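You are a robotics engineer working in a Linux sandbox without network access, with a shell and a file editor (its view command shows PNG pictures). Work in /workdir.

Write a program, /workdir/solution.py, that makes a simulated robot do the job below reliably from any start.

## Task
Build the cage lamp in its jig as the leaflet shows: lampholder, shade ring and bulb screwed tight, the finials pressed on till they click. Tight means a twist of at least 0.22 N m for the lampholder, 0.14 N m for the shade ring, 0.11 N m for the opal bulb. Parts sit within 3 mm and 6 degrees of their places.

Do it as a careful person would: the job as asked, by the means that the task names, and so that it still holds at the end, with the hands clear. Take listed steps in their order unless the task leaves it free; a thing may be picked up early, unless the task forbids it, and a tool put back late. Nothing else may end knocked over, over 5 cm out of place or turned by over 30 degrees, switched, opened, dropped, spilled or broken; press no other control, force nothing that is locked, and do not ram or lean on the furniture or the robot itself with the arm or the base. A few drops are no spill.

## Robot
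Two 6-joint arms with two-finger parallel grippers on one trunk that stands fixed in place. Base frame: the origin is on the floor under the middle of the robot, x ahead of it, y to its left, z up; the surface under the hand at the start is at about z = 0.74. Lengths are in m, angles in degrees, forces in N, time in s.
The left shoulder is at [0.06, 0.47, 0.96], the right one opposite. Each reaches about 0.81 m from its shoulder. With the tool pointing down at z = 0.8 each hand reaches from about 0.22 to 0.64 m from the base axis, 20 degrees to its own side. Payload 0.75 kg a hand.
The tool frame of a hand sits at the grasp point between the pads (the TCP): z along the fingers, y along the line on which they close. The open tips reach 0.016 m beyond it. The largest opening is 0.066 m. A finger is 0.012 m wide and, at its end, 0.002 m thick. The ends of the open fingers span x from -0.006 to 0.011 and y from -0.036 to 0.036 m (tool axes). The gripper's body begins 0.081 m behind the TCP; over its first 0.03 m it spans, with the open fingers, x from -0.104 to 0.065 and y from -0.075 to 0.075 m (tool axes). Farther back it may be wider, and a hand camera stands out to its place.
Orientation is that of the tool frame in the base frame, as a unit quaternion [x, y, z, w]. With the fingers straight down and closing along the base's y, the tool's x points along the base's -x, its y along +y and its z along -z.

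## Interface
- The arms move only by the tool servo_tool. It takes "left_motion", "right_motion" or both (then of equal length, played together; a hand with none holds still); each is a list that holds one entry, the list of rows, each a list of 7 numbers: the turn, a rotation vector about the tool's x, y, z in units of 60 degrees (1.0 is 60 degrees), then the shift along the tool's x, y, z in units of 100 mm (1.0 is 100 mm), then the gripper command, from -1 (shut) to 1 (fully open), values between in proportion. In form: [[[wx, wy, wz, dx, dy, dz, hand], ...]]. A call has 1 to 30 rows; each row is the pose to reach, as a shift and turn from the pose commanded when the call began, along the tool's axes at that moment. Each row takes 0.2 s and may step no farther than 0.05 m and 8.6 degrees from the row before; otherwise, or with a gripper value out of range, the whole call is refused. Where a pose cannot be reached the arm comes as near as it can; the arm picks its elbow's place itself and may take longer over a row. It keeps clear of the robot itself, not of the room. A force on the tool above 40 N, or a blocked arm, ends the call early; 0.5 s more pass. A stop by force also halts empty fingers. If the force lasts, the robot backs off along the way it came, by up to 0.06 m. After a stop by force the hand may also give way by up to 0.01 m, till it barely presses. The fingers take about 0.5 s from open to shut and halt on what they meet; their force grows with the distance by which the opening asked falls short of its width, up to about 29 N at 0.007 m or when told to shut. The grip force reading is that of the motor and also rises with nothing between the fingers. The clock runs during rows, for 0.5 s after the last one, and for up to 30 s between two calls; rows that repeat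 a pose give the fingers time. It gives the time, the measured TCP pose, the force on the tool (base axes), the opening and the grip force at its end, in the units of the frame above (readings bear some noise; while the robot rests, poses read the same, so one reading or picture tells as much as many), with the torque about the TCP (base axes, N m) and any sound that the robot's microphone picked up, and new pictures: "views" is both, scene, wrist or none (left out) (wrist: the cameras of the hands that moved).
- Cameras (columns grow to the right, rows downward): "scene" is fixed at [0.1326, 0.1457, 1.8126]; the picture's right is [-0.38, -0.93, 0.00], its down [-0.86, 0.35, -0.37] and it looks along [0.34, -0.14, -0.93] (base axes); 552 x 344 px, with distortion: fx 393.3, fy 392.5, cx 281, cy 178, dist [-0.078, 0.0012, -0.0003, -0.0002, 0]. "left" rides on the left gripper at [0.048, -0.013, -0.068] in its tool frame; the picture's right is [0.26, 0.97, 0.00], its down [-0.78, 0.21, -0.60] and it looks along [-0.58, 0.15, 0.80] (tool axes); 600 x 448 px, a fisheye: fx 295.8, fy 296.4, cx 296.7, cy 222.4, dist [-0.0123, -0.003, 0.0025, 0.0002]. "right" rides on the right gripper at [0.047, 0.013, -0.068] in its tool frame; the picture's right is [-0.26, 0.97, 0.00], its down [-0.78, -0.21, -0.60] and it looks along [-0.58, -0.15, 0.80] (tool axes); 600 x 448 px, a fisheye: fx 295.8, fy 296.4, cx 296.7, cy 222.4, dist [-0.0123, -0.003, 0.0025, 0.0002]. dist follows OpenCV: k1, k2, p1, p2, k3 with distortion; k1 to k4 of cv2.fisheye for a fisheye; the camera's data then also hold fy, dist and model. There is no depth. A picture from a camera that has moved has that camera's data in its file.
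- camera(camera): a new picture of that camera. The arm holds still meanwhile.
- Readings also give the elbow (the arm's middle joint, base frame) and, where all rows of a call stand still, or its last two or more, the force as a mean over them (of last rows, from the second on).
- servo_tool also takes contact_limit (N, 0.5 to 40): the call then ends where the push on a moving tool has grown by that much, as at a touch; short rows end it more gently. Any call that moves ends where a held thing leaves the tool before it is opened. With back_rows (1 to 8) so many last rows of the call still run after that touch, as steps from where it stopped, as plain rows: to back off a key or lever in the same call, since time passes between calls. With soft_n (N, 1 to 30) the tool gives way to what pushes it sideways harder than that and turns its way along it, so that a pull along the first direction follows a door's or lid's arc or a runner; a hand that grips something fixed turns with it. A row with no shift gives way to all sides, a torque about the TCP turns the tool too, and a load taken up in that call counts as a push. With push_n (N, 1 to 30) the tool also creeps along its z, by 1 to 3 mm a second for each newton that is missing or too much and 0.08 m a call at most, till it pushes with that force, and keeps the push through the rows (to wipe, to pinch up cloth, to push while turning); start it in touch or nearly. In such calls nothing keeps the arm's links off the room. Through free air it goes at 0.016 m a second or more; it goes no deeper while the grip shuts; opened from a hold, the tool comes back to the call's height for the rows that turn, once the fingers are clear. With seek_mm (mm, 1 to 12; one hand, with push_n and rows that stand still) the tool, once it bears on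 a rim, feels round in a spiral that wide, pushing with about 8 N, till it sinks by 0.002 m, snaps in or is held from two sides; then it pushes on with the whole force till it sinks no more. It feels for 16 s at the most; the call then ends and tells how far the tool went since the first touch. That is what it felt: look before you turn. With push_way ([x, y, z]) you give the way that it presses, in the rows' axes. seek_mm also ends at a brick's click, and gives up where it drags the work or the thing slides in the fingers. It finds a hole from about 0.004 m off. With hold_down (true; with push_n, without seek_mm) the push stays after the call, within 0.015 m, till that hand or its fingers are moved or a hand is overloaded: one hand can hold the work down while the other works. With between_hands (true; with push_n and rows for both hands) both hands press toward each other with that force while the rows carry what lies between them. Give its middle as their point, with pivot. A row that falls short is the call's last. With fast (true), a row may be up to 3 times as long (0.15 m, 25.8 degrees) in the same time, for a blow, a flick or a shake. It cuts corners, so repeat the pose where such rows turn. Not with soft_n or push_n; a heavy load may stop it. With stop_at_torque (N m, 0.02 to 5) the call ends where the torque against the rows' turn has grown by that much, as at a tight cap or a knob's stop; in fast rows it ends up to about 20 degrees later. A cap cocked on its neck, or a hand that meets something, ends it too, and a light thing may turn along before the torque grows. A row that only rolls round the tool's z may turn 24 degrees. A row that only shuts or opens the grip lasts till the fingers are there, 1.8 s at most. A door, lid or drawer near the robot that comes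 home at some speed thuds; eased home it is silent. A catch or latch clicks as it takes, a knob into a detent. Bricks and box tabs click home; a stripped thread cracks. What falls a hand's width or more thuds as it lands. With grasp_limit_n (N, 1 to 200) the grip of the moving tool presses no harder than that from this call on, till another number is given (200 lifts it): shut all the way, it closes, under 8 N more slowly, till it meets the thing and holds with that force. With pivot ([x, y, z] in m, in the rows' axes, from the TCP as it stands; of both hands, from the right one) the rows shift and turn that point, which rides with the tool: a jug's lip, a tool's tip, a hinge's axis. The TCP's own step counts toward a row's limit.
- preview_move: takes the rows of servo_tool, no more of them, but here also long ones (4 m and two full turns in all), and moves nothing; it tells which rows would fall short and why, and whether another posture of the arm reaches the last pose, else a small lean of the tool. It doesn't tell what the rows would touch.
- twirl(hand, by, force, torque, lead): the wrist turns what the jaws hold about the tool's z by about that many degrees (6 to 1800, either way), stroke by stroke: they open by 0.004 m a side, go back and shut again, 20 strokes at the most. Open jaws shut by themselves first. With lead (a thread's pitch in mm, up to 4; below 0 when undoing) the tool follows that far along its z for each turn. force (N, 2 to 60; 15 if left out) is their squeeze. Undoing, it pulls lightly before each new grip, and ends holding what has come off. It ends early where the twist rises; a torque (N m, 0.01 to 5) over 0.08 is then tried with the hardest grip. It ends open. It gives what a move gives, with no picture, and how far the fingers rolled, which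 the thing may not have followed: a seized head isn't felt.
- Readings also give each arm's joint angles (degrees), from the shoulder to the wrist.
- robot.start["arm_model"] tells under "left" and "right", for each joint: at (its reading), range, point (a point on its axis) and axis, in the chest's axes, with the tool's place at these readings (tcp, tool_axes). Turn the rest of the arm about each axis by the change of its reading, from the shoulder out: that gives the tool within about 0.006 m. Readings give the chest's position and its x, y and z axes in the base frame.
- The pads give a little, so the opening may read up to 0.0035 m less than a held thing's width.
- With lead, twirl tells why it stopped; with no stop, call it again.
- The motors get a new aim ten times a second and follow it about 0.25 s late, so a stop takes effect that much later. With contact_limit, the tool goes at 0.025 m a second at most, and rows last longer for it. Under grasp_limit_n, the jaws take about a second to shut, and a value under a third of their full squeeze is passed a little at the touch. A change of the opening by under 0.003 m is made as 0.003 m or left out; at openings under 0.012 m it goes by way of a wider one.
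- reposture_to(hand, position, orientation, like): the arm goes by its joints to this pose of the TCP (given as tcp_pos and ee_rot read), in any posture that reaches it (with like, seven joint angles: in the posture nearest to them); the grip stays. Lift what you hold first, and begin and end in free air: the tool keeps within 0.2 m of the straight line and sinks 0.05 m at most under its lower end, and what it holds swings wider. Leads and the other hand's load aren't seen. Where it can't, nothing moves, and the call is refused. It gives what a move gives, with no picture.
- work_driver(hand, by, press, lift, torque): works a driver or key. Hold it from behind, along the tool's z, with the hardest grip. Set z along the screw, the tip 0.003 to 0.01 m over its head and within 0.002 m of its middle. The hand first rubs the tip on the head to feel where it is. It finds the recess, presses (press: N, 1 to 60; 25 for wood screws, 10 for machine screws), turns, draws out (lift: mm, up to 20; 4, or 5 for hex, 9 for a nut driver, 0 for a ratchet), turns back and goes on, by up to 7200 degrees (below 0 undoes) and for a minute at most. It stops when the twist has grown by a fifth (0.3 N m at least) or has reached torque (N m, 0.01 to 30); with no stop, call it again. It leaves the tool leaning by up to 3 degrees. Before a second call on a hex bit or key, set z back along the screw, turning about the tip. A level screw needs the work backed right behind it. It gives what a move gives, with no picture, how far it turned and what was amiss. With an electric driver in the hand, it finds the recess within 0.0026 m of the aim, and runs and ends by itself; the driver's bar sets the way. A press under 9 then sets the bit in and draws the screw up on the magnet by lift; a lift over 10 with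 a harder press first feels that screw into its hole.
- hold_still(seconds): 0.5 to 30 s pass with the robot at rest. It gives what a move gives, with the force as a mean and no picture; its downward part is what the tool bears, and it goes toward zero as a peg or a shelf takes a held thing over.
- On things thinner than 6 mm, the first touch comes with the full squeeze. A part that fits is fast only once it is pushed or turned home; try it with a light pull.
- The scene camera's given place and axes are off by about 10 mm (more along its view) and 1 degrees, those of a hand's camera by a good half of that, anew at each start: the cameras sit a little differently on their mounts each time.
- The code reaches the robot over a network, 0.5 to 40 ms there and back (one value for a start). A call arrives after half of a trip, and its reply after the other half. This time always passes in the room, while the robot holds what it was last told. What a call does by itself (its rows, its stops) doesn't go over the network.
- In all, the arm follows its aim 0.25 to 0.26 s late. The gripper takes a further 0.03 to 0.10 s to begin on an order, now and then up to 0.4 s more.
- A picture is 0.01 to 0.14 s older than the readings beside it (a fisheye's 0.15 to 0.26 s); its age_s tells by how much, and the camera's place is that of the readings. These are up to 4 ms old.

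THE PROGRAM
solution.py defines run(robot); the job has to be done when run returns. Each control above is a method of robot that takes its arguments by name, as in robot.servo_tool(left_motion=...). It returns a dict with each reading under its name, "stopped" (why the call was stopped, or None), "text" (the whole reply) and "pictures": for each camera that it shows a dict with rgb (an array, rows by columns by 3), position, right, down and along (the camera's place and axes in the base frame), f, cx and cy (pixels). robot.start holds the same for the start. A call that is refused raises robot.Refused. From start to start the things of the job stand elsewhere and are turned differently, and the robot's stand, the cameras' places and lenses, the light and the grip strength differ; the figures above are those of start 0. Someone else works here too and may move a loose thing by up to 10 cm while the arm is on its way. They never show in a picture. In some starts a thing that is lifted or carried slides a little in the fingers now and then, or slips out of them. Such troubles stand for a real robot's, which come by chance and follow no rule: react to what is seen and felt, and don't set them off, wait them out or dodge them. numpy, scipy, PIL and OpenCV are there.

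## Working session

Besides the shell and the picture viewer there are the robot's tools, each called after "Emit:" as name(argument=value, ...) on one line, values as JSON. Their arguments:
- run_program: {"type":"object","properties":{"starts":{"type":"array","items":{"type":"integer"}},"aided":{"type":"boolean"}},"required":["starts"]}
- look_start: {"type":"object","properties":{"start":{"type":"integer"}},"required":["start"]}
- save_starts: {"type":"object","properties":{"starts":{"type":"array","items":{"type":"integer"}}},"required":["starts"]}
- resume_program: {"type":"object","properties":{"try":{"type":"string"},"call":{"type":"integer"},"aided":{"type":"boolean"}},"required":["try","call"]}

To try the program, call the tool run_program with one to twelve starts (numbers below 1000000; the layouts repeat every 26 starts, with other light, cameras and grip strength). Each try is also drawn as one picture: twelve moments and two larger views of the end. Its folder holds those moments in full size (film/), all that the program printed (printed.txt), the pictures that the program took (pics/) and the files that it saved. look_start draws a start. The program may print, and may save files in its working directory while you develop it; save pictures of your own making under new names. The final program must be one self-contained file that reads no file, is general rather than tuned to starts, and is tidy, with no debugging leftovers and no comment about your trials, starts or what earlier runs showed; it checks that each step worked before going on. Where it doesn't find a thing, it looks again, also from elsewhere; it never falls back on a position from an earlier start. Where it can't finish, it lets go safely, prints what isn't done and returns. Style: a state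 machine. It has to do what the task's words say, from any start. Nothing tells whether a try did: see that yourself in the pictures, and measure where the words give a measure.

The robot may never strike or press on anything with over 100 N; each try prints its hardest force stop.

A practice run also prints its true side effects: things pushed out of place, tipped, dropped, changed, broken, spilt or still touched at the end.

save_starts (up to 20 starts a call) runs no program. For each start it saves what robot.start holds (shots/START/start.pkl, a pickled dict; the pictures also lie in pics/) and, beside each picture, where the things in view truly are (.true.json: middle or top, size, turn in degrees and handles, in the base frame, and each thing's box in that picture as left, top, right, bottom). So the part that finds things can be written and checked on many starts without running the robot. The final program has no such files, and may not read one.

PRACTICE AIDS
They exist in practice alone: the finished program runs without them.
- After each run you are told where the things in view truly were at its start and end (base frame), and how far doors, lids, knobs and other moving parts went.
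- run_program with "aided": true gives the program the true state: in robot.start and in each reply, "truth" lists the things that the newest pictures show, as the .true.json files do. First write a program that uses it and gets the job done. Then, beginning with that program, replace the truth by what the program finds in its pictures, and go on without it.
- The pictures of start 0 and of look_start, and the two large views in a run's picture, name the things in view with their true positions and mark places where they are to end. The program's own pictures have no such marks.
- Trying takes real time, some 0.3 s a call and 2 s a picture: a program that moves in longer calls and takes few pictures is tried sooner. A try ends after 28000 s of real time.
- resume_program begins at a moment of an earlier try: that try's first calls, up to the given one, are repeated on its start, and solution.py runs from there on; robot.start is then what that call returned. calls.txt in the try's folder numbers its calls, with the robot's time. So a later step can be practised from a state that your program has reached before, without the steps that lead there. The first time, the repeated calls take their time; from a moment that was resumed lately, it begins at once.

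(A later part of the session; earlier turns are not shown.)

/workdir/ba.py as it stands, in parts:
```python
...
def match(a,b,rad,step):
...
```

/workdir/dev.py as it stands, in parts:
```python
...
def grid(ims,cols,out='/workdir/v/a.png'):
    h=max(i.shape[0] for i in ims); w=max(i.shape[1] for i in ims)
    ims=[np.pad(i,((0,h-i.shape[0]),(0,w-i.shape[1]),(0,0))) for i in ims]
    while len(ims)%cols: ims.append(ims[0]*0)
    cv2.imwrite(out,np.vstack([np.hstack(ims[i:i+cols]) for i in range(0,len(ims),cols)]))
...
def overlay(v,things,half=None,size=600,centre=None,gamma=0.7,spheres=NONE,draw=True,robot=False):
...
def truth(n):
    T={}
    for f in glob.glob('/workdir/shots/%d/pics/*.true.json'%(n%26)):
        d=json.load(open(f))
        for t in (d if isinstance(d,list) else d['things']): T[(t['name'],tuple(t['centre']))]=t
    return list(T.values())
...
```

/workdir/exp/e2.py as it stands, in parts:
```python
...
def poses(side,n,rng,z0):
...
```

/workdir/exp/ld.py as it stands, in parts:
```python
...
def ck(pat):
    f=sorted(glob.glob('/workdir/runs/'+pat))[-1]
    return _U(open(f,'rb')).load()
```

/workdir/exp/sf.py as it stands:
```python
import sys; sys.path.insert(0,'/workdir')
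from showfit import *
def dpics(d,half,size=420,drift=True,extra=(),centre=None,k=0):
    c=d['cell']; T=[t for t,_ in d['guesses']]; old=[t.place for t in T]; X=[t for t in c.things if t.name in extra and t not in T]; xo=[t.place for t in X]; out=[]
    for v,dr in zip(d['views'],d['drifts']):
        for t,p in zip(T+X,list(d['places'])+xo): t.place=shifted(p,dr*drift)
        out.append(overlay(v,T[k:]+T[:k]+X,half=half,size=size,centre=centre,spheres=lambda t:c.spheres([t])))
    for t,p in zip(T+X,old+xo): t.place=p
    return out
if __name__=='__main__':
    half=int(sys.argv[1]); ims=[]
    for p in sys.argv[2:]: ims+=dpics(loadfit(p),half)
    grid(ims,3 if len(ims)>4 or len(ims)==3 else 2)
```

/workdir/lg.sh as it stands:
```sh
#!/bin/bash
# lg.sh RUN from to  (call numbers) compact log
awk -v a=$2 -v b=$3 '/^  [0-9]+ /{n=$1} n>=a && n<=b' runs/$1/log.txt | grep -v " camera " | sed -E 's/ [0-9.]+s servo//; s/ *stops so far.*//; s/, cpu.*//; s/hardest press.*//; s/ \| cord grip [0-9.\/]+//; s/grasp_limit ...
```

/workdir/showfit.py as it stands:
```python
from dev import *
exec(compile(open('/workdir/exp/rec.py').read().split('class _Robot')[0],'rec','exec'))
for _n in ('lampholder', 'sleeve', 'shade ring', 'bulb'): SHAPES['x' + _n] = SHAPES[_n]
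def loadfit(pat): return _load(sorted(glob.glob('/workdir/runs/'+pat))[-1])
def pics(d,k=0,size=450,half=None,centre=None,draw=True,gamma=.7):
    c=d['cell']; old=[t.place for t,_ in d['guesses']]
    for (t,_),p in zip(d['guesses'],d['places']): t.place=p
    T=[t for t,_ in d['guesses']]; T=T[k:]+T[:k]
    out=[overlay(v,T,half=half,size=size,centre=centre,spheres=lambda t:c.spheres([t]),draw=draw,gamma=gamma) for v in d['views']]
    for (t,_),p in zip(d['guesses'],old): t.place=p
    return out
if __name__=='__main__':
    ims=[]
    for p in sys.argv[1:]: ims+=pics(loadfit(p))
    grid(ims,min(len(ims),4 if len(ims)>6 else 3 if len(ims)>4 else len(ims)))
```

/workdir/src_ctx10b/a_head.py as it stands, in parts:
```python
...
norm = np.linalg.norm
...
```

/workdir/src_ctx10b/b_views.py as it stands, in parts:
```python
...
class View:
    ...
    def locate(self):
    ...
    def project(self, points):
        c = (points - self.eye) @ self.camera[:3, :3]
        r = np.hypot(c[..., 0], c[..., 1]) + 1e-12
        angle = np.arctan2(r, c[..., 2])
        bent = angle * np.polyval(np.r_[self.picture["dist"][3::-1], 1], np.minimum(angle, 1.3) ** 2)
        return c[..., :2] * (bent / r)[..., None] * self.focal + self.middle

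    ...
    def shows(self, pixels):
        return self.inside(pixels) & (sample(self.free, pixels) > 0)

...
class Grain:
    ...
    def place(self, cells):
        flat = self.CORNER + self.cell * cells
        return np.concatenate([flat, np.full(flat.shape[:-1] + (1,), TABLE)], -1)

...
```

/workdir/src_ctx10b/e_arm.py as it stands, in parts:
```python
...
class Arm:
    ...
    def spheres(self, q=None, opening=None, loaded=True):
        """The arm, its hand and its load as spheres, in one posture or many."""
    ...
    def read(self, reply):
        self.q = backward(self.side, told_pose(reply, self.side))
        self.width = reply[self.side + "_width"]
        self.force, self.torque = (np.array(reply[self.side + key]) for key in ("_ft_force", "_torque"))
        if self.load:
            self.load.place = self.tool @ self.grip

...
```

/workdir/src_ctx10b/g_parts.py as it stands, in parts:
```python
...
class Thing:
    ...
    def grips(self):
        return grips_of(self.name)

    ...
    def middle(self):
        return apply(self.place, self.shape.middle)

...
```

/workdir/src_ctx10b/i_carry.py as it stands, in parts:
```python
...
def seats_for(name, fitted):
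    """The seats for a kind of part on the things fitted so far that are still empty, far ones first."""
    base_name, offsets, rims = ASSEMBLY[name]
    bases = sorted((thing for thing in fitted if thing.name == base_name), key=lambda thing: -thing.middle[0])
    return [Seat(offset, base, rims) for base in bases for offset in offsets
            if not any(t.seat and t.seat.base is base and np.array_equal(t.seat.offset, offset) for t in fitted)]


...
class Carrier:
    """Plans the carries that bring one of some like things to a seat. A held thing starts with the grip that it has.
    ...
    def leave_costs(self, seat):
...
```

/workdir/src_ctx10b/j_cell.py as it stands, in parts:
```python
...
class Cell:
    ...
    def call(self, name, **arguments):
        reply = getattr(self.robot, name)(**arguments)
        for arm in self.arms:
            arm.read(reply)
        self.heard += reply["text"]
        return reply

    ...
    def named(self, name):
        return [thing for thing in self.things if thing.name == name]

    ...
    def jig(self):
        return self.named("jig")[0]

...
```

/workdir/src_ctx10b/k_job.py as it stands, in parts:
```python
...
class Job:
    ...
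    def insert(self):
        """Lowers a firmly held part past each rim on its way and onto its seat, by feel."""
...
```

```bash
cd /workdir && cat exp/tw.py; ./lg.sh 019_start42 118 175 170 | grep -v FIT | sed -E 's/seat\[[^]]*\]\[[^]]*\]//; s/stopped in row/row/' | head -75
```

```text
import re,sys
for run in sys.argv[1:]:
    part=None; rows=[]
    print('==',run)
    L=open(f'runs/{run}/log.txt').read().splitlines()
    for l in L:
        m=re.match(r'([A-Z_]+) ([a-z ]*) \(call (\d+)',l)
        if m:
            st,p=m.group(1),m.group(2)
            if st=='TIGHTEN': rows.append([p,m.group(3),[]])
            cur=st; continue
        m=re.match(r'  (\d+) [\d.]+s (\w+) ([lr])(\d*) (.*?)hold\[(.*?)\]\[(.*?)\] w([\d.]+) F\[(.*?)\] T\[(.*?)\](.*)',l)
        if m and cur=='TIGHTEN' and m.group(2)=='servo':
            tz=float(m.group(10).split()[2]); 
            if 'stop_at' in m.group(5): rows[-1][2].append(('S' if 'stopped' in m.group(11) else 'f')+'%.2f'%tz)
            elif m.group(4)=='1' and 'grasp_limit' not in m.group(5): rows[-1][2].append('%.2f'%tz)
    last=None; out=''
    for p,n,r in rows:
        if p!=last: out+='\n'+p+': '; last=p
        out+= (r[0][1:]+' ') if len(r)==1 and r[0][0]=='f' else '\n   @%s [%s] '%(n,' '.join(r)[:150])
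    print(out[:2500])
  118 l15   w66.0 F[2 -7 -0] T[0.11 -0.08 0.04]  
  GAUGED  doubt [-0.26 0.37]
INSERT lampholder (call 118, 293s
  120 r4   w35.2 F[1 0 -4] T[0.09 0.06 -0.04]  
  121 r4   w35.2 F[-3 -2 -3] T[0.10 0.07 -0.07]  
  122 r4   w35.2 F[-0 1 -3] T[-0.05 -0.15 -0.23]  
  123 r4   w35.2 F[7 4 -3] T[0.15 0.14 0.15]  
  124 r8   w35.2 F[6 3 0] T[-0.13 -0.07 -0.18]  
  125 r24   w35.2 F[-0 0 -1] T[-0.19 -0.10 -0.19]  
  126 r5   w35.2 F[1 1 -1] T[0.07 0.05 0.03]  
SCREW lampholder (call 126, 308s
  127 r1   hold[-2.4 -0.5 1.5][-0.1 -0.4 -0.0] w56.3 F[-4 -1 -1] T[0.09 0.01 -0.05]  
  128 r7  hold[-3.8 0.1 -50.3][-0.0 -0.1 -0.4] w56.3 F[1 0 -1] T[-0.01 0.05 0.10]  
  129 l30   w66.0 F[-1 -1 -1] T[0.06 -0.19 0.04]  
  130 r22  hold[-50.5 -1.6 -16.4][98.2 13.0 135.7] w56.3 F[-7 -8 -4] T[0.17 -0.18 0.01]  
  131 r9  hold[-0.1 -1.0 0.6][98.4 13.0 135.7] w56.3 F[6 7 0] T[-0.11 0.12 -0.01]  
TIGHTEN lampholder (call 131, 327s
  132 r1   hold[-0.1 -1.0 0.5][98.4 13.0 135.7] w36.5 F[7 7 0] T[-0.24 0.25 0.04]  
  133 r25 stop_at_torque=0.08  hold[-0.2 2.5 3.4][-44.8 62.2 -61.1] w36.5 F[6 7 2] T[-0.14 0.16 -0.03] row 19 (right hand): the torque grew by the amount asked
  134 335.0s repos r  hold[-0.3 2.6 3.4][-44.8 62.1 -61.2] w36.5 F[6 8 1] T[-0.22 0.19 0.01]  
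  SETBACK the right arm row 19 (right hand): the torque grew by the amount asked; 
  135 r1  hold[-0.1 2.5 3.6][-42.4 63.1 -58.3] w36.5 F[-9 -10 2] T[0.41 -0.14 0.01]  
  136 r1  hold[-0.5 2.5 3.5][-39.8 64.2 -54.6] w36.5 F[9 11 -6] T[0.35 -0.11 0.04]  
  137 r1  hold[-0.6 2.4 3.7][-37.1 65.3 -50.7] w36.5 F[-2 -2 -10] T[0.64 -0.40 -0.01]  
  138 r1  hold[-0.7 2.5 3.7][-34.1 66.3 -46.8] w36.5 F[7 9 -6] T[0.45 -0.15 0.05]  
  139 r1  hold[-0.7 2.2 4.3][-31.4 67.2 -42.9] w36.5 F[14 16 -1] T[0.26 -0.05 0.03]  
  140 r1  hold[-0.8 2.2 4.8][-28.8 68.2 -39.2] w36.5 F[3 4 0] T[0.37 -0.31 0.06]  
  141 r1  hold[-0.4 2.4 4.5][-26.1 68.7 -35.8] w36.5 F[-6 -7 3] T[0.34 -0.16 0.02]  
  142 r1  hold[-0.8 2.2 4.6][-23.1 69.3 -31.7] w36.5 F[13 14 -2] T[0.25 -0.16 0.01]  
  143 r1  hold[-0.8 2.1 5.0][-20.3 70.0 -27.9] w36.5 F[8 10 -1] T[-0.01 -0.27 0.08]  
  144 r1  hold[-0.8 1.7 4.9][-17.8 70.3 -24.2] w36.5 F[11 13 -3] T[0.40 -0.34 0.03]  
  145 r1  hold[-0.9 1.6 5.3][-14.8 70.9 -20.3] w36.5 F[10 12 -1] T[-0.08 -0.17 0.05]  
  146 r1  hold[-1.0 1.6 5.5][-12.2 71.3 -16.6] w36.5 F[14 16 -1] T[0.00 -0.24 0.03]  
  147 r1  hold[-0.9 1.5 5.5][-9.3 71.5 -12.9] w36.5 F[14 16 -1] T[0.00 -0.23 0.05]  
  148 r1   hold[-0.7 -1.0 5.4][-8.8 71.4 -12.6] w55.5 F[10 11 -1] T[0.24 -0.14 -0.02]  
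  149 r25  hold[-1.3 -1.2 -0.9][99.0 12.9 135.5] w55.5 F[5 7 -3] T[0.14 -0.04 -0.03]  
TIGHTEN lampholder (call 149, 351s
  150 r1   hold[-1.4 -1.5 -1.0][98.9 13.5 135.3] w36.5 F[11 14 0] T[-0.18 0.14 -0.03]  
  151 r26 stop_at_torque=0.08  hold[-1.1 -0.8 -1.0][100.6 10.2 137.8] w36.5 F[10 12 6] T[-0.39 0.30 0.02] row 3 (right hand): the torque grew by the amount ask
  152 353.8s repos r  hold[-1.2 -0.9 -1.0][100.6 10.3 137.6] w36.5 F[6 8 2] T[-0.30 0.22 0.01]  
  SETBACK the right arm row 3 (right hand): the torque grew by the amount asked; 
  153 r1  hold[-0.9 -0.3 -1.2][102.3 6.9 140.5] w36.5 F[-11 -11 6] T[0.00 0.19 0.04]  
  154 r1  hold[-0.7 0.1 -1.6][104.6 3.0 143.3] w36.5 F[6 6 15] T[-0.43 0.52 0.07]  
  155 r1  hold[-0.8 0.0 -1.4][-105.8 0.8 -144.7] w36.5 F[-3 -3 9] T[0.10 0.12 0.05]  
  156 r1  hold[-0.8 0.1 -1.0][-103.5 4.6 -141.9] w36.5 F[-6 -6 7] T[0.30 -0.16 0.03]  
  157 r1  hold[-0.9 0.3 -0.9][-101.4 8.4 -139.0] w36.5 F[-8 -10 4] T[0.16 0.00 0.05]  
  158 r1  hold[-0.9 0.6 -0.8][-99.0 12.1 -135.9] w36.5 F[-7 -9 5] T[0.11 0.09 0.02]  
  159 r1  hold[-0.8 1.0 -1.1][-96.7 15.8 -132.7] w36.5 F[-7 -9 6] T[-0.23 0.42 0.06]  
  160 r1  hold[-0.8 1.5 -1.4][-94.5 18.8 -129.7] w36.5 F[-8 -9 8] T[0.27 0.02 0.06]  
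  161 r1  hold[-1.2 1.9 -1.2][-92.2 22.4 -126.2] w36.5 F[2 2 -0] T[0.13 -0.16 0.02]  
  162 r1  hold[-0.9 2.0 -0.9][-90.0 25.3 -123.1] w36.5 F[-6 -7 6] T[0.34 -0.06 0.06]  
  163 r1  hold[-0.9 2.0 -0.7][-87.5 28.3 -119.8] w36.5 F[-2 -3 9] T[0.35 -0.11 0.07]  
  164 r1  hold[-0.9 2.2 -0.4][-85.1 31.1 -116.7] w36.5 F[7 9 13] T[-0.16 0.29 0.05]  
  165 r1  hold[-1.0 2.2 -0.1][-82.7 33.7 -113.1] w36.5 F[-2 -3 9] T[-0.01 0.21 0.07]  
  166 r1  hold[-1.2 2.5 0.1][-80.4 36.2 -110.1] w36.5 F[-1 -0 8] T[-0.01 0.18 0.05]  
  167 r1  hold[-1.1 2.7 0.2][-78.0 38.7 -106.5] w36.5 F[-3 -4 8] T[0.15 0.07 0.01]  
  168 r1  hold[-1.0 3.1 0.5][-75.5 41.0 -103.0] w36.5 F[-0 1 7] T[0.05 0.17 0.02]  
  169 r1  hold[-1.1 3.6 0.9][-72.7 43.8 -99.4] w36.5 F[2 2 7] T[-0.21 0.02 0.05]  
  170 r1  hold[-1.3 3.4 0.8][-70.2 45.7 -96.0] w36.5 F[1 -1 7] T[0.33 -0.06 0.04]  
  171 r1  hold[-1.3 3.5 1.0][-67.4 47.9 -92.2] w36.5 F[8 8 12] T[0.15 0.10 0.06]  
  172 r1  hold[-1.4 3.9 1.7][-65.0 50.0 -89.0] w36.5 F[-2 -3 8] T[0.31 -0.28 0.06]  
  173 r1  hold[-1.6 3.9 1.8][-62.5 51.8 -85.4] w36.5 F[10 10 7] T[-0.25 0.35 0.06]  
  174 r1  hold[-1.5 3.8 1.9][-59.8 53.4 -82.0] w36.5 F[-5 -7 6] T[0.43 -0.16 0.04]  
  175 r1  hold[-1.8 3.9 2.1][-57.0 55.2 -78.2] w36.5 F[11 12 2] T[-0.12 0.06 0.07]  
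```

```bash
cd /workdir && cat > cl.sh <<'P'
#!/bin/bash
# cl.sh RUN from to [width]: very compact log
./lg.sh $1 $2 $3 400 | sed -E 's/^  FIT [0-9]+_[0-9]+_[a-z]+ /FIT /; s/ \| jig.*drift/ dr/; s/ T\[[^]]*\]//; s/ \(call.*//; s/stopped in row/row/; s/ +/ /g; s/\(the readings.*//; s/\((left|right) hand\)//' | cut -c1-${4:-150} | tr '\n' ' ' | sed -E 's/ +/ /g; s/ (PLAN|SETBACK|ALIGN|FETCH|RECOVER)/\n\1/g'; echo
P
chmod +x cl.sh; ./cl.sh 019_start50 358 425
```

```text
 358 r8 w65.8 F[4 5 1] CHOOSE
PLAN bulb right cost 3.4 lean 32>73 + bulb left cost 0.0 lean 80>36
FETCH bulb 359 r28 hold[1.4 0.5 -51.0][0.0 0.1 0.2] w65.8 F[-4 1 -1] FIT 1 bulb 0.83/153 d[-0.2 0.5 0.7][-0.1 0.9 -0.7] drift [0.0 0.0 -0.1] GRASP bulb 361 r11 hold[-0.2 -0.6 -0.5][0.1 -0.1 -0.4] w65.8 F[-0 -1 0] 362 r1 hold[-1.3 -1.5 -0.5][0.4 -0.3 -0.3] w52.1 F[5 -2 1] 363 r8 seat[285.3 -609.2 -261.1][-46.4 51.3 -117.8] w52.3 F[-1 0 -1] BRING bulb 364 r17 seat[246.2 -219.9 -117.5][-28.8 15.2 -52.0] w52.3 F[-11 -5 -1] 365 r16 seat[-1.0 0.0 -2.0][-0.4 -0.1 0.1] w52.3 F[-2 -3 -3]
FETCH bulb 366 l17 hold[108.8 -66.7 -84.8][7.2 9.0 -48.1] w66.0 F[-3 5 -6] 367 l16 hold[-0.4 -1.9 -48.4][-0.1 -0.0 0.1] w66.0 F[0 -1 0] FIT 2 bulb 0.42/278 d[-2.6 4.1 -3.7][0.8 1.2 0.6] drift [-0.6 2.5 -0.2 -0.2 -0.6 -1.4] GRASP bulb 370 l9 hold[0.3 -0.7 0.8][-0.2 0.2 0.1] w66.0 F[0 -1 -1] 371 l1 hold[0.4 0.9 1.0][-0.4 0.0 0.4] w50.7 F[0 0 -0] 372 r1 w66.0 F[-0 0 -1] 373 r7 w66.0 F[5 6 2] BRING bulb 374 r17 w66.0 F[7 5 2] 375 r17 w66.0 F[1 -0 1] 376 l30 seat[0.5 0.1 33.5][0.5 -0.0 0.0] w50.5 F[4 -7 0]
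ALIGN bulb 378 r16 w66.0 F[3 2 3] FIT 2 bulb 0.30/324 d[6.6 -6.2 -0.5][-3.9 -4.3 -0.0] dr [0.1 1.0 1.0 0.0 0.5 -0.6]
SETBACK the bulb is not seen in the hand
RECOVER bulb BRING bulb 380 r16 w66.0 F[3 0 2] 381 l4 seat[-0.1 -0.0 34.5][0.3 0.2 -0.1] w50.5 F[4 -8 0]
ALIGN bulb 383 r21 w66.0 F[3 3 -1] FIT 2 bulb 0.36/320 d[2.4 -4.0 1.1][-2.4 -1.2 0.0] dr [0.7 0.4 -0.2 -0.5 0.4 0.2]
SETBACK the bulb is not seen in the hand
RECOVER bulb REPLAN bulb BRING bulb 385 r21 w66.0 F[-2 -0 -3] 386 l10 seat[0.2 0.6 36.7][0.2 0.1 0.2] w50.4 F[0 1 -0]
ALIGN bulb 388 r19 w66.0 F[2 1 -1] FIT 2 bulb 0.38/328 d[1.3 -3.9 0.7][-2.3 0.5 0.0] dr [-0.1 1.0 0.3 -0.5 0.5 -0.2] GAUGED seat[1.8 -3.5 37.9][-2.1 0.5 0.3] doubt [-0.26 0.25] INSERT bulb 390 l5 seat[-0.9 1.8 34.1][0.3 0.0 -0.0] w50.4 F[-4 10 -0] 391 l4 seat[-0.4 1.4 36.1][0.2 -0.1 -0.1] w50.4 F[-4 10 -1] 392 l10 seat[3.5 -2.1 27.2][-0.8 -1.0 0.2] w50.4 F[7 -14 6] 393 l29 seat[1.0 -3.6 27.9][-0.0 3.3 -0.2] w50.4 F[9 -20 5] 394 l28 seat[0.8 -4.3 27.6][-1.1 -0.6 -0.2] w50.3 F[6 -16 7] 395 l29 seat[1.3 -1.5 27.7][3.1 -0.5 0.3] w50.4 F[5 -13 3] 396 l29 seat[2.2 -1.7 26.8][-0.8 -0.7 0.1] w50.4 F[6 -15 9] 397 l7 seat[-1.5 -1.1 29.5][-2.7 2.9 0.1] w50.4 F[-3 6 0] 398 l17 seat[2.5 2.3 26.0][0.3 -0.4 0.6] w50.4 F[-7 15 5] 399 l10 seat[2.3 0.1 29.7][-0.6 -4.0 -0.0] w50.4 F[-3 5 -0] 400 l17 seat[0.3 2.0 26.4][0.1 0.1 0.2] w50.2 F[-7 14 4] 401 l17 seat[0.2 1.9 29.6][3.1 2.4 0.2] w50.2 F[4 -8 1] 402 l17 seat[2.0 0.3 27.0][-0.3 -0.0 0.2] w50.2 F[8 -18 6]
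SETBACK the bulb did not go in
RECOVER bulb 403 l6 seat[0.8 0.6 35.8][-0.3 0.2 0.3] w50.2 F[1 -3 0] REPLAN bulb BRING bulb 404 l17 seat[1.4 0.5 36.8][0.1 -0.1 -0.1] w50.2 F[5 -9 1]
ALIGN bulb 406 r10 w66.0 F[1 2 -3] FIT 2 bulb 0.41/310 d[-9.0 2.6 -0.2][5.3 4.9 0.0] dr [0.2 0.5 0.7 -0.2 0.7 -0.2] GAUGED seat[-7.3 3.1 36.5][5.3 5.0 -1.7] doubt [-0.06 0.51] 408 r27 w66.0 F[1 3 0] FIT 3 bulb 0.51/445 d[-2.8 -7.6 1.9][-8.7 3.9 1.1] dr [0.8 -0.4 0.2 -0.1 0.8 -0.4 0.9 -0.4 -0.4] GAUGED seat[-10.3 -4.4 38.5][-3.4 8.7 -1.2] doubt [-0.12 0.26] INSERT bulb 410 l10 seat[-0.4 0.3 35.0][-0.0 -0.1 -0.0] w50.3 F[1 -2 0] 411 l8 seat[-0.0 0.4 18.9][0.1 -0.1 -0.1] w50.3 F[1 -4 -0] 412 l6 seat[1.7 -1.8 13.7][-0.7 -0.5 -0.1] w50.2 F[-2 4 -1] SCREW bulb 413 l1 hold[0.4 -0.1 0.3][-7.3 -0.9 5.9] w66.0 F[3 -5 3] 414 l9 hold[1.4 -5.8 -48.9][-7.2 -0.9 5.8] w66.0 F[2 -4 1] 415 l25 hold[74.7 468.2 -174.5][10.4 35.4 14.6] w66.0 F[-2 -1 -0] 416 r28 w66.0 F[10 10 4] 417 r10 w66.0 F[-6 -5 -4] TIGHTEN bulb 418 r1 w49.2 F[-1 -1 0] 419 r21 stop_at_torque=0.08 w49.2 F[-9 -11 1] 420 r1 w66.0 F[-7 -9 -2] 421 r21 w66.0 F[-11 -10 -4] TIGHTEN bulb 422 r1 w49.7 F[-9 -9 -1] 423 r21 stop_at_torque=0.08 w49.7 F[-8 -11 1] 424 r1 w65.7 F[-10 -14 -3] 425 r21 w65.7 F[-10 -10 -3] TIGHTEN bulb 
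```

```bash
cd /workdir && ./cl.sh 019_start50 474 598 | cut -c1-900
```

```text
 474 r7 w66.0 F[7 8 2] CHOOSE
PLAN rib left cost 3.0 lean 62>38 + rib right cost 0.0 lean 33>35
FETCH rib 475 l16 hold[37.4 145.9 -95.0][-17.1 -32.9 41.2] w22.8 F[-9 -0 -2] 476 l15 hold[1.1 -2.9 -51.7][0.5 -0.3 0.5] w22.8 F[4 1 -3] FIT 1 rib 0.83/115 d[-0.1 -0.3 -0.1][-1.2 -0.1 -1.9] drift [-0.1 0.1 -0.0] GRASP rib 478 l9 hold[0.4 -3.5 -1.0][0.5 0.1 0.5] w22.8 F[3 0 -3] 479 l4 hold[3.7 -2.8 -2.7][0.8 0.2 1.1] w22.8 F[-2 -0 -1] 480 l4 hold[0.5 -1.8 -1.3][0.2 -0.1 0.2] w22.8 F[-3 -1 -2] 481 l4 hold[2.6 -1.9 -2.6][0.5 -0.0 0.7] w22.8 F[4 2 -2] 482 l1 hold[3.0 -0.7 -2.3][-0.1 -0.0 0.4] w5.1 F[-3 1 1] 483 l7 seat[278.6 432.2 -108.5][-25.2 -7.8 -52.8] w5.0 F[1 0 -1] BRING rib 484 l25 seat[269.6 372.4 -28.3][5.9 -33.0 -117.8] w4.9 F[8 -1 -3] 485 l25 seat[214.7 124.6 -18.4][-12.9 44.3 102.8] w4.9 F[8 -11 -1] 486 l25 seat[3.7 1.1 -4.6][0.5 -0.4 0.1] w4.9 F[-1 -4 1]
FETCH rib 487 r23 hold[-0.9 -0.6 -51.3][0.1 -0.1 0.1] w22.0 F[2 4 -1] FIT 2 rib 0.49/164 d[-2.0 2.4 0.6][1.7 0.8 0.1] drift [-0.4 -0.2 -0.3 -0.4 0.6 0.7] GRASP rib 490 r11 hold[0.8 0.2 -0.5][-0.0 0.1 -0.0] w22.0 F[0 -0 -0] 491 r1 hold[0.2 0.5 -0.6][-0.1 0.1 -0.0] w0.0 F[-2 -1 -2]
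SETBACK the fingers missed the rib
RECOVER rib 492 r1 hold[0.4 -0.0 -0.7][0.0 0.2 -0.2] w22.0 F[0 0 -3] 493 r9 hold[-0.8 0.8 -50.9][0.0 0.1 -0.5] w22.0 F[2 4 2]
FETCH rib 494 r4 hold[-1.4 -1.0 -50.4][0.4 -0.4 0.1] w22.0 F[2 2 1] FIT 2 rib 0.48/173 d[-1.5 4.5 2.0][3.5 1.9 -2.2] drift [-0.2 0.3 1.0 0.4 -0.5 -0.6] GRASP rib 497 r11 hold[-1.0 0.1 -0.1][-0.1 -0.0 -0.0] w22.0 F[1 1 -2] 498 r1 hold[-1.4 -0.4 -0.2][0.2 0.0 -0.2] w0.0 F[2 2 -0]
SETBACK the fingers missed the rib
RECOVER rib 499 r1 hold[-1.5 0.7 -0.2][-0.2 0.0 -0.1] w22.0 F[3 5 4] 500 r9 hold[-1.1 0.3 -51.1][0.0 0.1 -0.2] w22.0 F[-2 -1 -3] REPLAN rib BRING rib 501 l11 seat[1.2 0.7 -4.7][0.6 -0.2 0.0] w4.9 F[2 -5 -2]
FETCH rib 502 r21 hold[-0.6 0.7 -51.2][0.2 0.1 -0.4] w22.0 F[4 5 3] FIT 2 rib 0.42/221 d[5.7 -7.2 -6.7][-2.4 -4.3 3.5] drift [-0.6 -0.7 -0.1 0.6 0.2 -0.7] GRASP rib 505 r9 hold[1.7 -1.6 1.3][0.2 0.3 0.0] w22.0 F[0 1 0] 506 r4 hold[1.1 -1.6 1.1][0.4 0.0 -0.0] w22.0 F[-5 -5 -3] 507 r4 hold[-0.0 0.3 -0.3][0.1 -0.2 -0.2] w22.0 F[7 6 3] 508 r1 hold[1.0 1.0 -0.4][-0.1 0.3 -0.2] w1.1 F[2 1 1]
SETBACK the fingers missed the rib
RECOVER rib 509 r1 hold[1.0 0.9 -0.6][-0.1 0.3 -0.2] w22.1 F[2 2 2] 510 r7 hold[0.9 -3.0 -49.6][0.5 0.4 -0.3] w22.1 F[7 5 3] REPLAN rib BRING rib 511 l20 seat[1.6 2.5 -4.6][0.6 -0.3 0.2] w4.9 F[0 3 -3]
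FETCH rib 512 r10 hold[-0.2 -2.7 -48.8][0.1 0.1 -0.0] w22.1 F[4 4 1] FIT 2 rib 0.41/177 d[-3.3 0.7 -0.3][0.1 0.6 -0.1] drift [0.1 -1.0 -0.7 -0.6 1.2 0.6] GRASP rib 515 r9 hold[-0.1 -0.0 -0.6][0.2 -0.0 0.0] w22.1 F[1 0 1] 516 r1 hold[-0.6 -0.3 -0.5][0.1 0.1 0.0] w1.1 F[-0 1 -0]
SETBACK the fingers missed the rib
RECOVER rib 517 r1 hold[-0.5 -0.3 -0.5][0.1 0.1 0.0] w22.1 F[0 1 -0] 518 r8 hold[-0.7 -2.2 -48.9][0.2 0.3 0.3] w22.1 F[1 2 -1] REPLAN rib BRING rib 519 l17 seat[1.4 2.5 -2.5][0.3 -0.2 0.2] w4.9 F[0 2 -1]
FETCH rib 520 r15 hold[0.4 0.2 -50.9][0.2 0.2 -0.1] w22.1 F[0 -1 -2] FIT 2 rib 0.41/174 d[-2.6 1.1 -0.0][-0.8 0.7 -1.3] drift [0.7 -0.6 -0.7 -0.8 1.0 0.5] GRASP rib 523 r9 hold[0.7 -0.4 -0.1][0.1 0.1 -0.0] w22.1 F[-2 -4 -5] 524 r1 hold[0.7 -0.6 -0.0][0.2 0.1 -0.0] w4.0 F[0 -1 0] 525 l1 w22.9 F[0 2 -0] 526 l8 w22.9 F[-4 -12 4] BRING rib 527 r21 seat[1.5 1.5 41.0][0.6 -0.5 -0.2] w4.0 F[-4 -6 0]
ALIGN rib 529 l16 w65.7 F[1 -2 4] 530 l15 w65.7 F[-2 4 -2] FIT 2 rib 0.42/302 d[-1.7 2.9 -6.5][1.6 0.1 1.0] dr [-0.4 -1.2 0.0 -0.2 0.2 0.4] GAUGED seat[-1.4 5.2 34.5][2.4 -0.3 1.8] doubt [-0.45 1.17] 532 l18 w65.7 F[0 -2 -1] FIT 3 rib 0.84/490 d[-4.7 -0.5 -13.2][0.8 0.3 1.6] dr [-1.3 -1.0 0.7 -0.2 -0.3 0.0 0.7 -0.0 0.6] GAUGED seat[-4.8 1.8 21.4][1.9 -0.7 2.3] doubt [-0.31 0.38] 534 l15 w65.7 F[-0 1 -2] FIT 4 rib 0.85/622 d[-0.9 1.4 0.0][0.7 0.3 1.5] dr [-1.3 -1.2 1.0 -0.1 -0.2 0.1 0.8 -0.1 0.6 1.0 0.4 0.6] GAUGED seat[-4.9 1.9 21.3][1.9 -0.7 2.3] doubt [-0.27 0.31] PROBE rib 536 r10 seat[-2.5 -1.7 32.0][-0.1 0.4 -0.2] w4.0 F[-10 -12 0] 537 r4 seat[-1.7 -0.9 32.1][-0.1 0.2 -0.2] w4.0 F[-1 -1 -0] 538 r4 seat[-2.5 -0.8 28.3][-0.1 0.3 -0.2] w4.0 F[3 3 2] 539 r4 seat[-2.6 -0.6 30.0][0.0 0.4 -0.2] w4.0 F[5 6 3] 540 r11 seat[1.6 1.0 19.5][0.5 -0.4 0.2] w4.0 F[5 5 4] BACK_OFF rib 541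 r7 seat[-1
ALIGN rib 544 l17 w65.7 F[7 -10 -2] 545 l16 w65.7 F[-0 0 -3] FIT 2 rib 0.87/311 d[-5.3 -1.6 1.5][-0.4 1.9 0.7] dr [-2.1 -0.5 1.0 0.3 -0.9 0.8] GAUGED seat[-8.5 -3.7 33.8][-1.4 2.7 0.1] doubt [-0.33 0.99] 547 l21 w65.7 F[-1 1 -3] FIT 3 rib 0.87/426 d[-0.4 1.5 0.4][0.4 0.2 0.8] dr [-2.1 -1.2 0.3 0.3 -1.7 0.2 0.1 -0.2 0.3] GAUGED seat[-8.5 -2.8 34.7][-1.6 2.4 0.1] doubt [-0.33 0.47] 549 l12 w65.7 F[-1 4 -3] FIT 4 rib 0.87/578 d[-0.3 0.9 -0.1][0.4 0.2 0.5] dr [-2.2 -0.5 0.3 0.3 -1.6 0.3 0.2 -0.2 0.3 0.8 0.2 0.6] GAUGED seat[-8.4 -2.9 34.6][-1.5 2.5 -0.2] doubt [-0.28 0.33] PROBE rib 551 r28 seat[2.0 3.5 19.7][-2.6 0.0 -0.0] w4.0 F[12 15 6] 552 r27 seat[2.8 1.6 19.5][0.5 -0.1 0.0] w4.0 F[5 6 5] BACK_OFF rib 553 r7 seat[0.0 1.3 26.2][0.3 0.5 0.3] w4.0 F[8 9 3] 554 r7 seat[-2.8 1.3 32.0][-0.0 1.1 0.5] w4.0 F[9 10 3]
ALIGN rib 556 l22 w65.7 F[3 -2 -1] FIT 2 rib 0.86/234 d[-4.5 -3.9 1.7][-1.1 1.6 0.8] dr [-2.0 -1.0 0.9 0.6 -0.7 0.3] GAUGED seat[-7.0 -3.9 33.6][-1.7 2.5 0.4] doubt [-0.57 1.24] 558 l20 w65.7 F[-3 1 -2] FIT 3 rib 0.81/381 d[0.6 -0.5 -0.3][-0.2 -0.1 0.5] dr [-2.0 -1.1 1.0 0.6 -0.8 0.3 -0.4 -1.0 0.5] GAUGED seat[-7.3 -3.3 33.6][-1.6 2.4 0.3] doubt [-0.15 0.52] 560 l20 w65.7 F[-6 8 0] 561 l19 w65.7 F[2 -5 -1] FIT 4 rib 0.82/495 d[0.0 0.5 0.3][-0.2 -0.1 0.7] dr [-1.6 -2.3 0.4 0.7 -1.0 0.2 -0.2 -1.5 0.2 3.3 -0.4 3.0] GAUGED seat[-7.3 -2.6 34.1][-1.6 2.5 0.3] doubt [-0.19 0.28] PROBE rib 563 r9 seat[-4.2 0.2 23.7][-0.4 0.6 -0.1] w4.0 F[3 4 0] 564 r4 seat[-2.3 1.6 27.7][-0.1 0.3 -0.1] w4.0 F[6 8 2] 565 r4 seat[-3.0 1.7 28.3][0.0 0.3 -0.1] w4.0 F[6 7 2] 566 r4 seat[-2.9 3.0 29.0][0.3 0.4 -0.1] w4.0 F[7 9 2] 567 r10 seat[0.2 2.9 20.7][0.5 -0.4 0.1] w4.0 F[1 2 1] BACK_OFF rib 568 r6 seat[-2.0 2.4 
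ALIGN rib 570 l24 w65.7 F[4 -2 -1] FIT 2 rib 0.87/306 d[-1.8 -2.7 0.3][-0.7 0.6 0.5] dr [-2.4 -1.2 1.1 -0.0 -1.1 0.7] GAUGED seat[-4.2 -0.3 30.2][0.1 0.5 0.4] doubt [-0.31 0.92] 572 l19 w65.7 F[-7 3 -3] FIT 3 rib 0.85/495 d[0.6 -0.9 0.1][-0.2 -0.1 0.3] dr [-2.3 -1.2 0.6 -0.2 -1.4 0.4 -1.0 -1.0 0.5] GAUGED seat[-4.3 0.5 30.5][0.0 0.4 0.3] doubt [-0.11 0.56] 574 l17 w65.7 F[-6 5 0] 575 l17 w65.7 F[1 -3 -2] FIT 4 rib 0.85/609 d[0.6 -0.2 -0.3][-0.2 -0.2 -0.1] dr [-2.4 -1.6 0.2 -0.0 -1.9 0.0 -0.9 -1.5 0.1 0.5 0.3 0.6] GAUGED seat[-4.1 1.3 31.1][0.2 0.3 -0.0] doubt [-0.18 0.32] PROBE rib 577 r29 seat[4.8 -0.8 19.6][-0.1 3.4 -0.1] w4.0 F[14 14 5] 578 r28 seat[2.7 -1.1 20.2][0.3 -0.4 0.2] w4.0 F[4 4 3] BACK_OFF rib 579 r6 seat[0.0 -1.3 30.9][0.3 -0.0 0.4] w4.0 F[1 2 0]
SETBACK the rib did not go in
RECOVER rib REPLAN rib BRING rib 580 l27 w65.7 F[-1 -0 -1] 581 r4 seat[-1.7 -1.1 33.7][-0.2 0.1 -0.4] w4.0 F[0 2 1]
ALIGN rib 583 l20 w65.7 F[-2 1 -2] FIT 2 rib 0.83/301 d[-3.4 -2.2 -0.2][-0.3 1.0 0.6] dr [-2.2 -0.2 1.7 -0.2 0.3 1.5] GAUGED seat[-4.9 -3.6 33.6][-0.2 1.4 -0.1] doubt [-0.29 0.79] 585 l15 w65.7 F[2 -4 0] FIT 3 rib 0.83/442 d[0.2 1.0 0.6][0.3 -0.0 0.2] dr [-2.3 -1.0 1.1 -0.1 -0.3 0.9 0.5 0.1 1.6] GAUGED seat[-4.9 -2.2 34.3][-0.1 1.3 -0.4] doubt [-0.33 0.56] 587 l28 w65.7 F[1 1 -1] FIT 4 rib 0.82/646 d[0.0 0.6 0.1][0.2 0.0 -0.1] dr [-2.5 -1.0 0.9 -0.2 -0.5 0.6 0.5 -0.0 1.4 -0.5 -1.0 0.8] GAUGED seat[-5.1 -1.8 34.6][-0.3 1.2 -0.6] doubt [-0.15 0.40] PROBE rib 589 r5 seat[-0.6 -1.9 27.5][-0.3 0.1 0.4] w4.0 F[3 3 -0] 590 r4 seat[-1.9 -0.4 29.1][0.0 0.4 0.1] w4.0 F[6 8 2] 591 r4 seat[0.4 -1.5 30.7][-0.1 -0.0 0.0] w4.0 F[7 8 3] 592 r9 seat[-0.3 -1.8 14.9][-0.2 0.0 0.1] w4.0 F[0 0 -1] LOWER rib 593 r6 seat[-1.0 -0.5 4.7][0.1 0.1 0.3] w4.0 F[1 1 -0] 594 r5 seat[-0.2 -2.5 0.0][-0.1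 0.1 -0.4] w4.0 
```

```bash
cd /workdir && export OMP_NUM_THREADS=1; cat exp/ld.py; ./cl.sh 019_start50 755 793 | cut -c1-600; grep STOCK runs/019_start50/log.txt | cut -c1-700; python - <<'P'
import sys; sys.path.insert(0,'/workdir/exp')
from ld import *
job,st=ck('019_start50/ck/0793*choose*'); c=job.cell
h=c.named('hoop')[0]; print(h.place, h.middle, c.jig.place[:3,3])
car=Carrier(c,[h])
for k,v in car.takes.items(): print(k[0].side,np.isfinite(v).sum(),v.min())
seat=seats_for('hoop',c.fitted)[0]
for k,v in car.leave_costs(seat).items(): print(k.side,np.isfinite(v).sum(),v.min())
print(h.grips.poses.shape)
P
```

```text
import sys; sys.path.insert(0,'/workdir')
from dev import *
import pickle as _pk
class _U(_pk.Unpickler):
    def persistent_load(s,p): return globals()[p[1]] if p[0]=='c' else None
def _vset(s,d): s.__dict__.update(d); s.rgb=np.asarray(s.picture['rgb'],np.float32)
View.__setstate__=_vset
def ck(pat):
    f=sorted(glob.glob('/workdir/runs/'+pat))[-1]
    return _U(open(f,'rb')).load()
 755 l7 hold[-3.6 1.1 -49.2][-0.7 1.1 0.6] w22.4 F[2 -4 2] VERIFY rib FIT 2 rib 0.82/319 d[-0.1 -0.1 0.4][-0.2 -0.8 0.5] dr [-0.1 0.0 0.1 1.4 -0.4 0.4] FIT 2 rib 0.39/311 d[-0.0 0.1 -1.3][-0.6 0.5 1.5] dr [0.1 -0.2 -0.3 1.2 -0.3 0.4] CHOOSE rib
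PLAN rib left cost 2.6 lean 16>43 + rib right cost 0.0 lean 100>0
FETCH rib 758 l22 hold[-34.5 -129.3 -200.8][-0.5 1.9 97.4] w22.4 F[8 -10 -0] 759 l22 hold[-1.8 -0.6 -52.1][0.4 -0.2 -0.3] w22.4 F[-1 0 -2] FIT 1 rib 0.81/132 d[0.3 0.6 1.5][0.9 -0.4 0.1] drift [0.1 0.2 1.1] GRASP rib 761 l11 hold[-0.5 -0.8 -0.8][0.4 -0.1 -0.4] w22.4 F[-0 0 -3] 762 l1 hold[-0.5 -0.6 -0.8][0.3 -0.1 -0.0] w3.7 F[-0 1 1] 763 l9 seat[215.9 87.0 -200.1][53.4 -32.6 -54.5] w3.7 F[1 0 -3] BRING rib 764 l22 seat[-2.0 2.1 -0.8][0.2 0.1 -0.2] w3.6 F[-1 2 -4]
FETCH rib 765 r23 hold[-29.2 0.4 -39.8][0.6 1.2 0.3] w21.6 F[5 2 2] 766 1672.7s repos r hold[-30.2 -1.0 -41.4][0.5 -0.7 1.2] w21.6 F[3 1 -0]
SETBACK the right arm did not get to its goal
RECOVER rib 767 r1 hold[-30.2 -1.0 -41.4][0.5 -0.7 1.2] w21.6 F[1 1 2] 768 r7 hold[-24.0 -2.6 -91.1][0.6 -2.0 1.3] w21.6 F[-0 -2 -2]
FETCH rib 769 r6 hold[0.3 -0.2 -48.4][0.4 0.3 0.2] w21.6 F[-1 -2 -2] FIT 2 rib 0.64/172 d[-4.6 -7.3 -1.2][-5.2 1.6 -1.1] drift [-1.0 -0.6 0.2 -0.2 0.3 0.6] GRASP rib 772 r15 hold[0.9 -0.1 1.6][0.1 0.3 -0.0] w21.6 F[2 11 5] 773 r1 hold[0.8 0.1 1.6][0.0 0.3 0.0] w4.1 F[1 4 2] 774 l1 w21.5 F[-2 1 -2] 775 l9 w21.5 F[-0 -1 -0] BRING rib 776 r27 seat[0.4 0.6 32.6][0.1 -0.2 -0.1] w4.0 F[-3 -4 -0]
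ALIGN rib 778 l27 w66.0 F[1 -4 -1] FIT 2 rib 0.76/210 d[2.3 4.9 -4.6][0.7 0.6 0.8] dr [0.0 -0.1 -0.2 0.6 -0.5 0.1] GAUGED seat[2.6 5.6 28.5][0.7 -0.2 0.9] doubt [-0.32 0.55] 780 l17 w66.0 F[5 -4 -1] FIT 3 rib 0.74/399 d[-1.9 2.6 -0.0][0.8 0.4 0.8] dr [0.2 -0.1 -0.3 0.8 -0.5 0.1 0.4 -0.3 1.2] GAUGED seat[2.6 5.4 28.8][0.8 0.1 1.1] doubt [-0.19 0.51] 782 l18 w66.0 F[-3 7 -1] 783 l17 w66.0 F[1 2 -2] FIT 4 rib 0.75/532 d[-1.7 2.9 -0.1][0.8 0.3 1.3] dr [0.2 -0.0 -0.4 0.9 -0.5 0.0 0.4 -0.4 1.1 1.5 0.3 0.7] GAUGED seat[2.6 5.6 29.0][0.8 -0.1 1.5] doubt [-0.22 0.42] PROBE rib 785 r4 seat[1.3 -0.0 29.9
  STOCK jig[415 -54 756] racks[403 -41 752] leaflet[698 -224 873] rib[469 111 846] rib[469 161 846] rib[469 211 846] rib[469 261 846] rib[469 311 846] rib[469 361 846] cord grip[520 -248 793] hub[276 -12 760] collar[512 -190 748] shade ring[520 -379 770] sleeve[517 -108 765] bulb[572 -488 761] lampholder[528 -297 792] finial[558 325 748] finial[539 392 748] finial[395 18 748] finial[255 150 748] finial[327 105 748] finial[423 -135 748] hoop[383 -310 748]
[[ 0.87 -0.5  -0.    0.38]
 [ 0.5   0.86  0.09 -0.31]
 [-0.04 -0.08  1.    0.75]
 [ 0.    0.    0.    1.  ]] [ 0.38 -0.31  0.75] [ 0.42 -0.05  0.74]
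left 0 inf
right 0 inf
left 69 0.6490839755316525
right 189 0.06999856263327477
(126, 6, 4, 4)
```

```bash
cd /workdir && export OMP_NUM_THREADS=1; python - <<'P'
import sys; sys.path.insert(0,'/workdir/exp')
from ld import *
job,st=ck('019_start50/ck/0793*choose*'); c=job.cell
h=c.named('hoop')[0]
d=ck('019_start50/survey*.pkl'); V=d['views']
for v in V:
    v.linkage.errors=[a for a in c.arms if a.side==v.linkage.side][0].linkage.errors; v.locate()
V=[v for v in V if v.shows(v.project(h.middle[None]))[0]]
V=sorted(V,key=lambda v:norm(v.eye-h.middle))[:4]
grid([overlay(v,[h,c.named('racks')[0]],size=520) for v in V],2)
print(h.spheres()[:,2].min())
for n in range(26):
    for t in truth(n):
        if 'hoop' in t['name']: print(n,t['centre'][2],t.get('size'),end=' | ')
P
```

```text
0.7403935505836405
0 0.754 [0.174, 0.164, 0.005] | 1 0.754 [0.174, 0.164, 0.005] | 2 0.752 [0.174, 0.164, 0.005] | 3 0.754 [0.174, 0.164, 0.005] | 4 0.754 [0.174, 0.164, 0.005] | 5 0.754 [0.174, 0.164, 0.005] | 6 0.754 [0.174, 0.164, 0.005] | 7 0.752 [0.174, 0.164, 0.005] | 8 0.754 [0.174, 0.164, 0.005] | 9 0.754 [0.174, 0.164, 0.005] | 10 0.754 [0.174, 0.164, 0.005] | 11 0.754 [0.174, 0.164, 0.005] | 12 0.754 [0.174, 0.164, 0.005] | 13 0.754 [0.174, 0.164, 0.005] | 14 0.754 [0.174, 0.164, 0.005] | 15 0.754 [0.174, 0.164, 0.005] | 16 0.754 [0.174, 0.164, 0.005] | 17 0.754 [0.174, 0.164, 0.005] | 18 0.754 [0.174, 0.164, 0.005] | 19 0.752 [0.174, 0.164, 0.005] | 20 0.751 [0.174, 0.164, 0.005] | 21 0.754 [0.174, 0.164, 0.005] | 22 0.751 [0.174, 0.164, 0.005] | 23 0.754 [0.174, 0.164, 0.005] | 24 0.75 [0.174, 0.164, 0.005] | 25 0.754 [0.174, 0.164, 0.005] | 
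```

View /workdir/v/a.png

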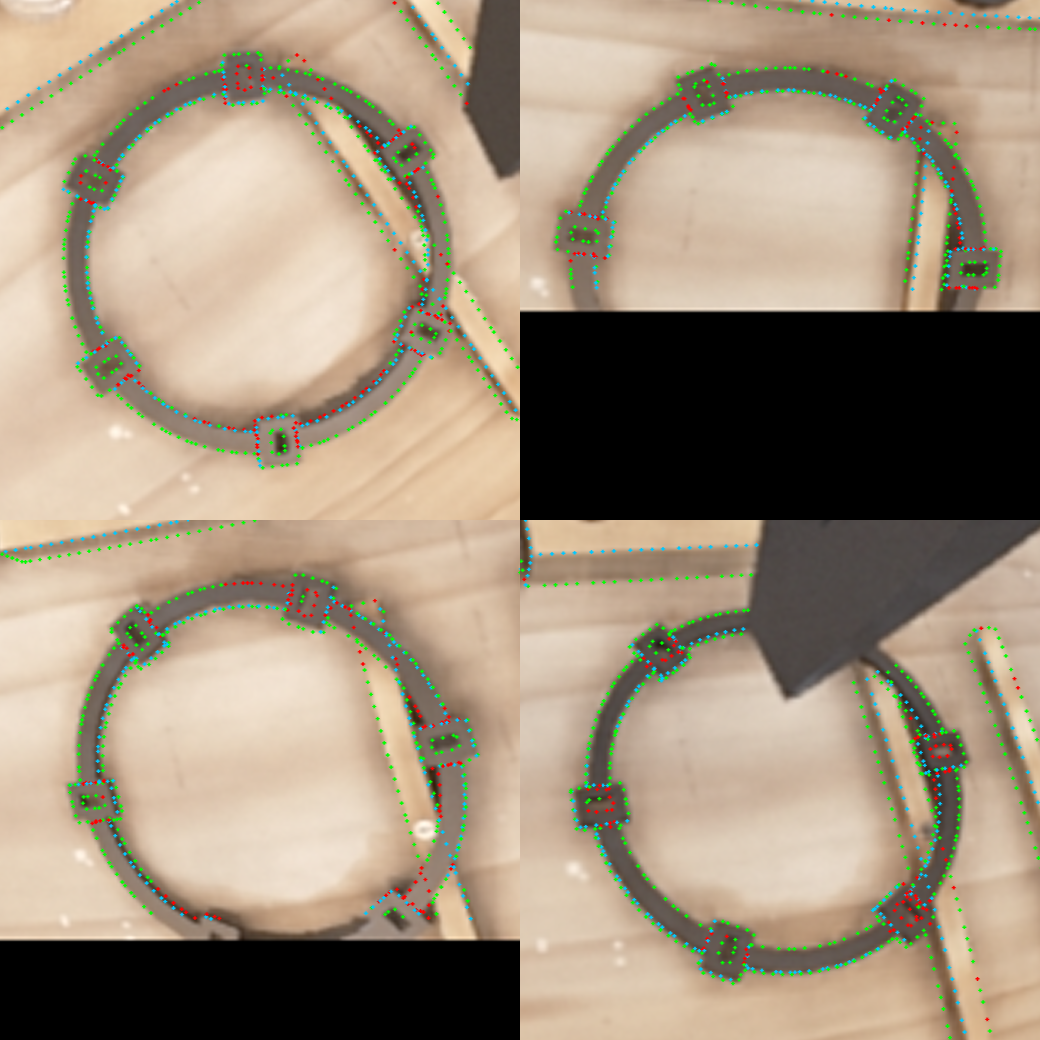

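```bash
cd /workdir && export OMP_NUM_THREADS=1; cat > exp/fin.py <<'P'
import sys,re; sys.path.insert(0,'/workdir/exp')
from sf import *
def sets(runs,name='finial',least=3):
    """sequences of fits that share their first view: (first dump, last dump)"""
    out=[]
    for run in runs:
        L=open('/workdir/runs/%s/log.txt'%run).read().splitlines(); seq=[]
        for l in L+['END']:
            m=re.match(r'  FIT (\S+_%s) (\d)'%name.replace(' ',''),l)
            if re.match('[A-Z]',l):
                if seq and int(seq[-1][1])>=least: out.append((run,seq[0][0],seq[-1][0]))
                seq=[]; st=l.split()[0]
            elif m and st=='ALIGN': seq.append(m.groups())
    return out
def case(run,a,b):
    d=loadfit('%s/fit/%s.pkl'%(run,a)); e=loadfit('%s/fit/%s.pkl'%(run,b)); c=d['cell']
    V=e['views']
    for v in V: v.linkage=[x for x in c.arms if x.side==v.linkage.side][0].linkage
    return c,[t for t,_ in d['guesses']],V,d,e
if __name__=='__main__':
    S=sets(['019_start42','019_start51','019_start58']); print(len(S),S)
    print(len(sets(['018_start35','018_start40','018_start46','018_start47'],least=2)))
P
python exp/fin.py | cut -c1-1800
```

```text
31 [('019_start42', '1112_79_finial', '1116_81_finial'), ('019_start42', '1131_83_finial', '1136_85_finial'), ('019_start42', '1143_86_finial', '1147_88_finial'), ('019_start42', '1152_89_finial', '1156_91_finial'), ('019_start42', '1172_93_finial', '1176_95_finial'), ('019_start42', '1196_97_finial', '1198_98_finial'), ('019_start42', '1221_102_finial', '1226_104_finial'), ('019_start42', '1237_105_finial', '1241_107_finial'), ('019_start42', '1253_108_finial', '1257_110_finial'), ('019_start42', '1262_111_finial', '1266_113_finial'), ('019_start42', '1297_116_finial', '1301_118_finial'), ('019_start42',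 '1306_119_finial', '1310_121_finial'), ('019_start42', '1329_123_finial', '1331_124_finial'), ('019_start42', '1348_126_finial', '1350_127_finial'), ('019_start51', '0681_88_finial', '0685_90_finial'), ('019_start51', '0701_92_finial', '0705_94_finial'), ('019_start51', '0719_96_finial', '0721_97_finial'), ('019_start51', '0736_99_finial', '0740_101_finial'), ('019_start51', '0761_103_finial', '0763_104_finial'), ('019_start51', '0790_107_finial', '0794_109_finial'), ('019_start58', '0793_77_finial', '0795_78_finial'), ('019_start58', '0811_80_finial', '0813_81_finial'), ('019_start58', '0822_82_finial', '0824_83_finial'), ('019_start58', '0852_87_finial', '0856_89_finial'), ('019_start58', '0865_90_finial', '0869_92_finial'), ('019_start58', '0873_93_finial', '0877_95_finial'), ('019_start58', '0883_96_finial', '0885_97_finial'), ('019_start58', '0890_98_finial', '0892_99_finial'), ('019_start58', '0899_100_finial', '0903_102_finial'), ('019_start58', '0908_103_finial', '0910_104_finial'), ('019_start58', '0917_105_finial', '0919_106_finial')]
25
```

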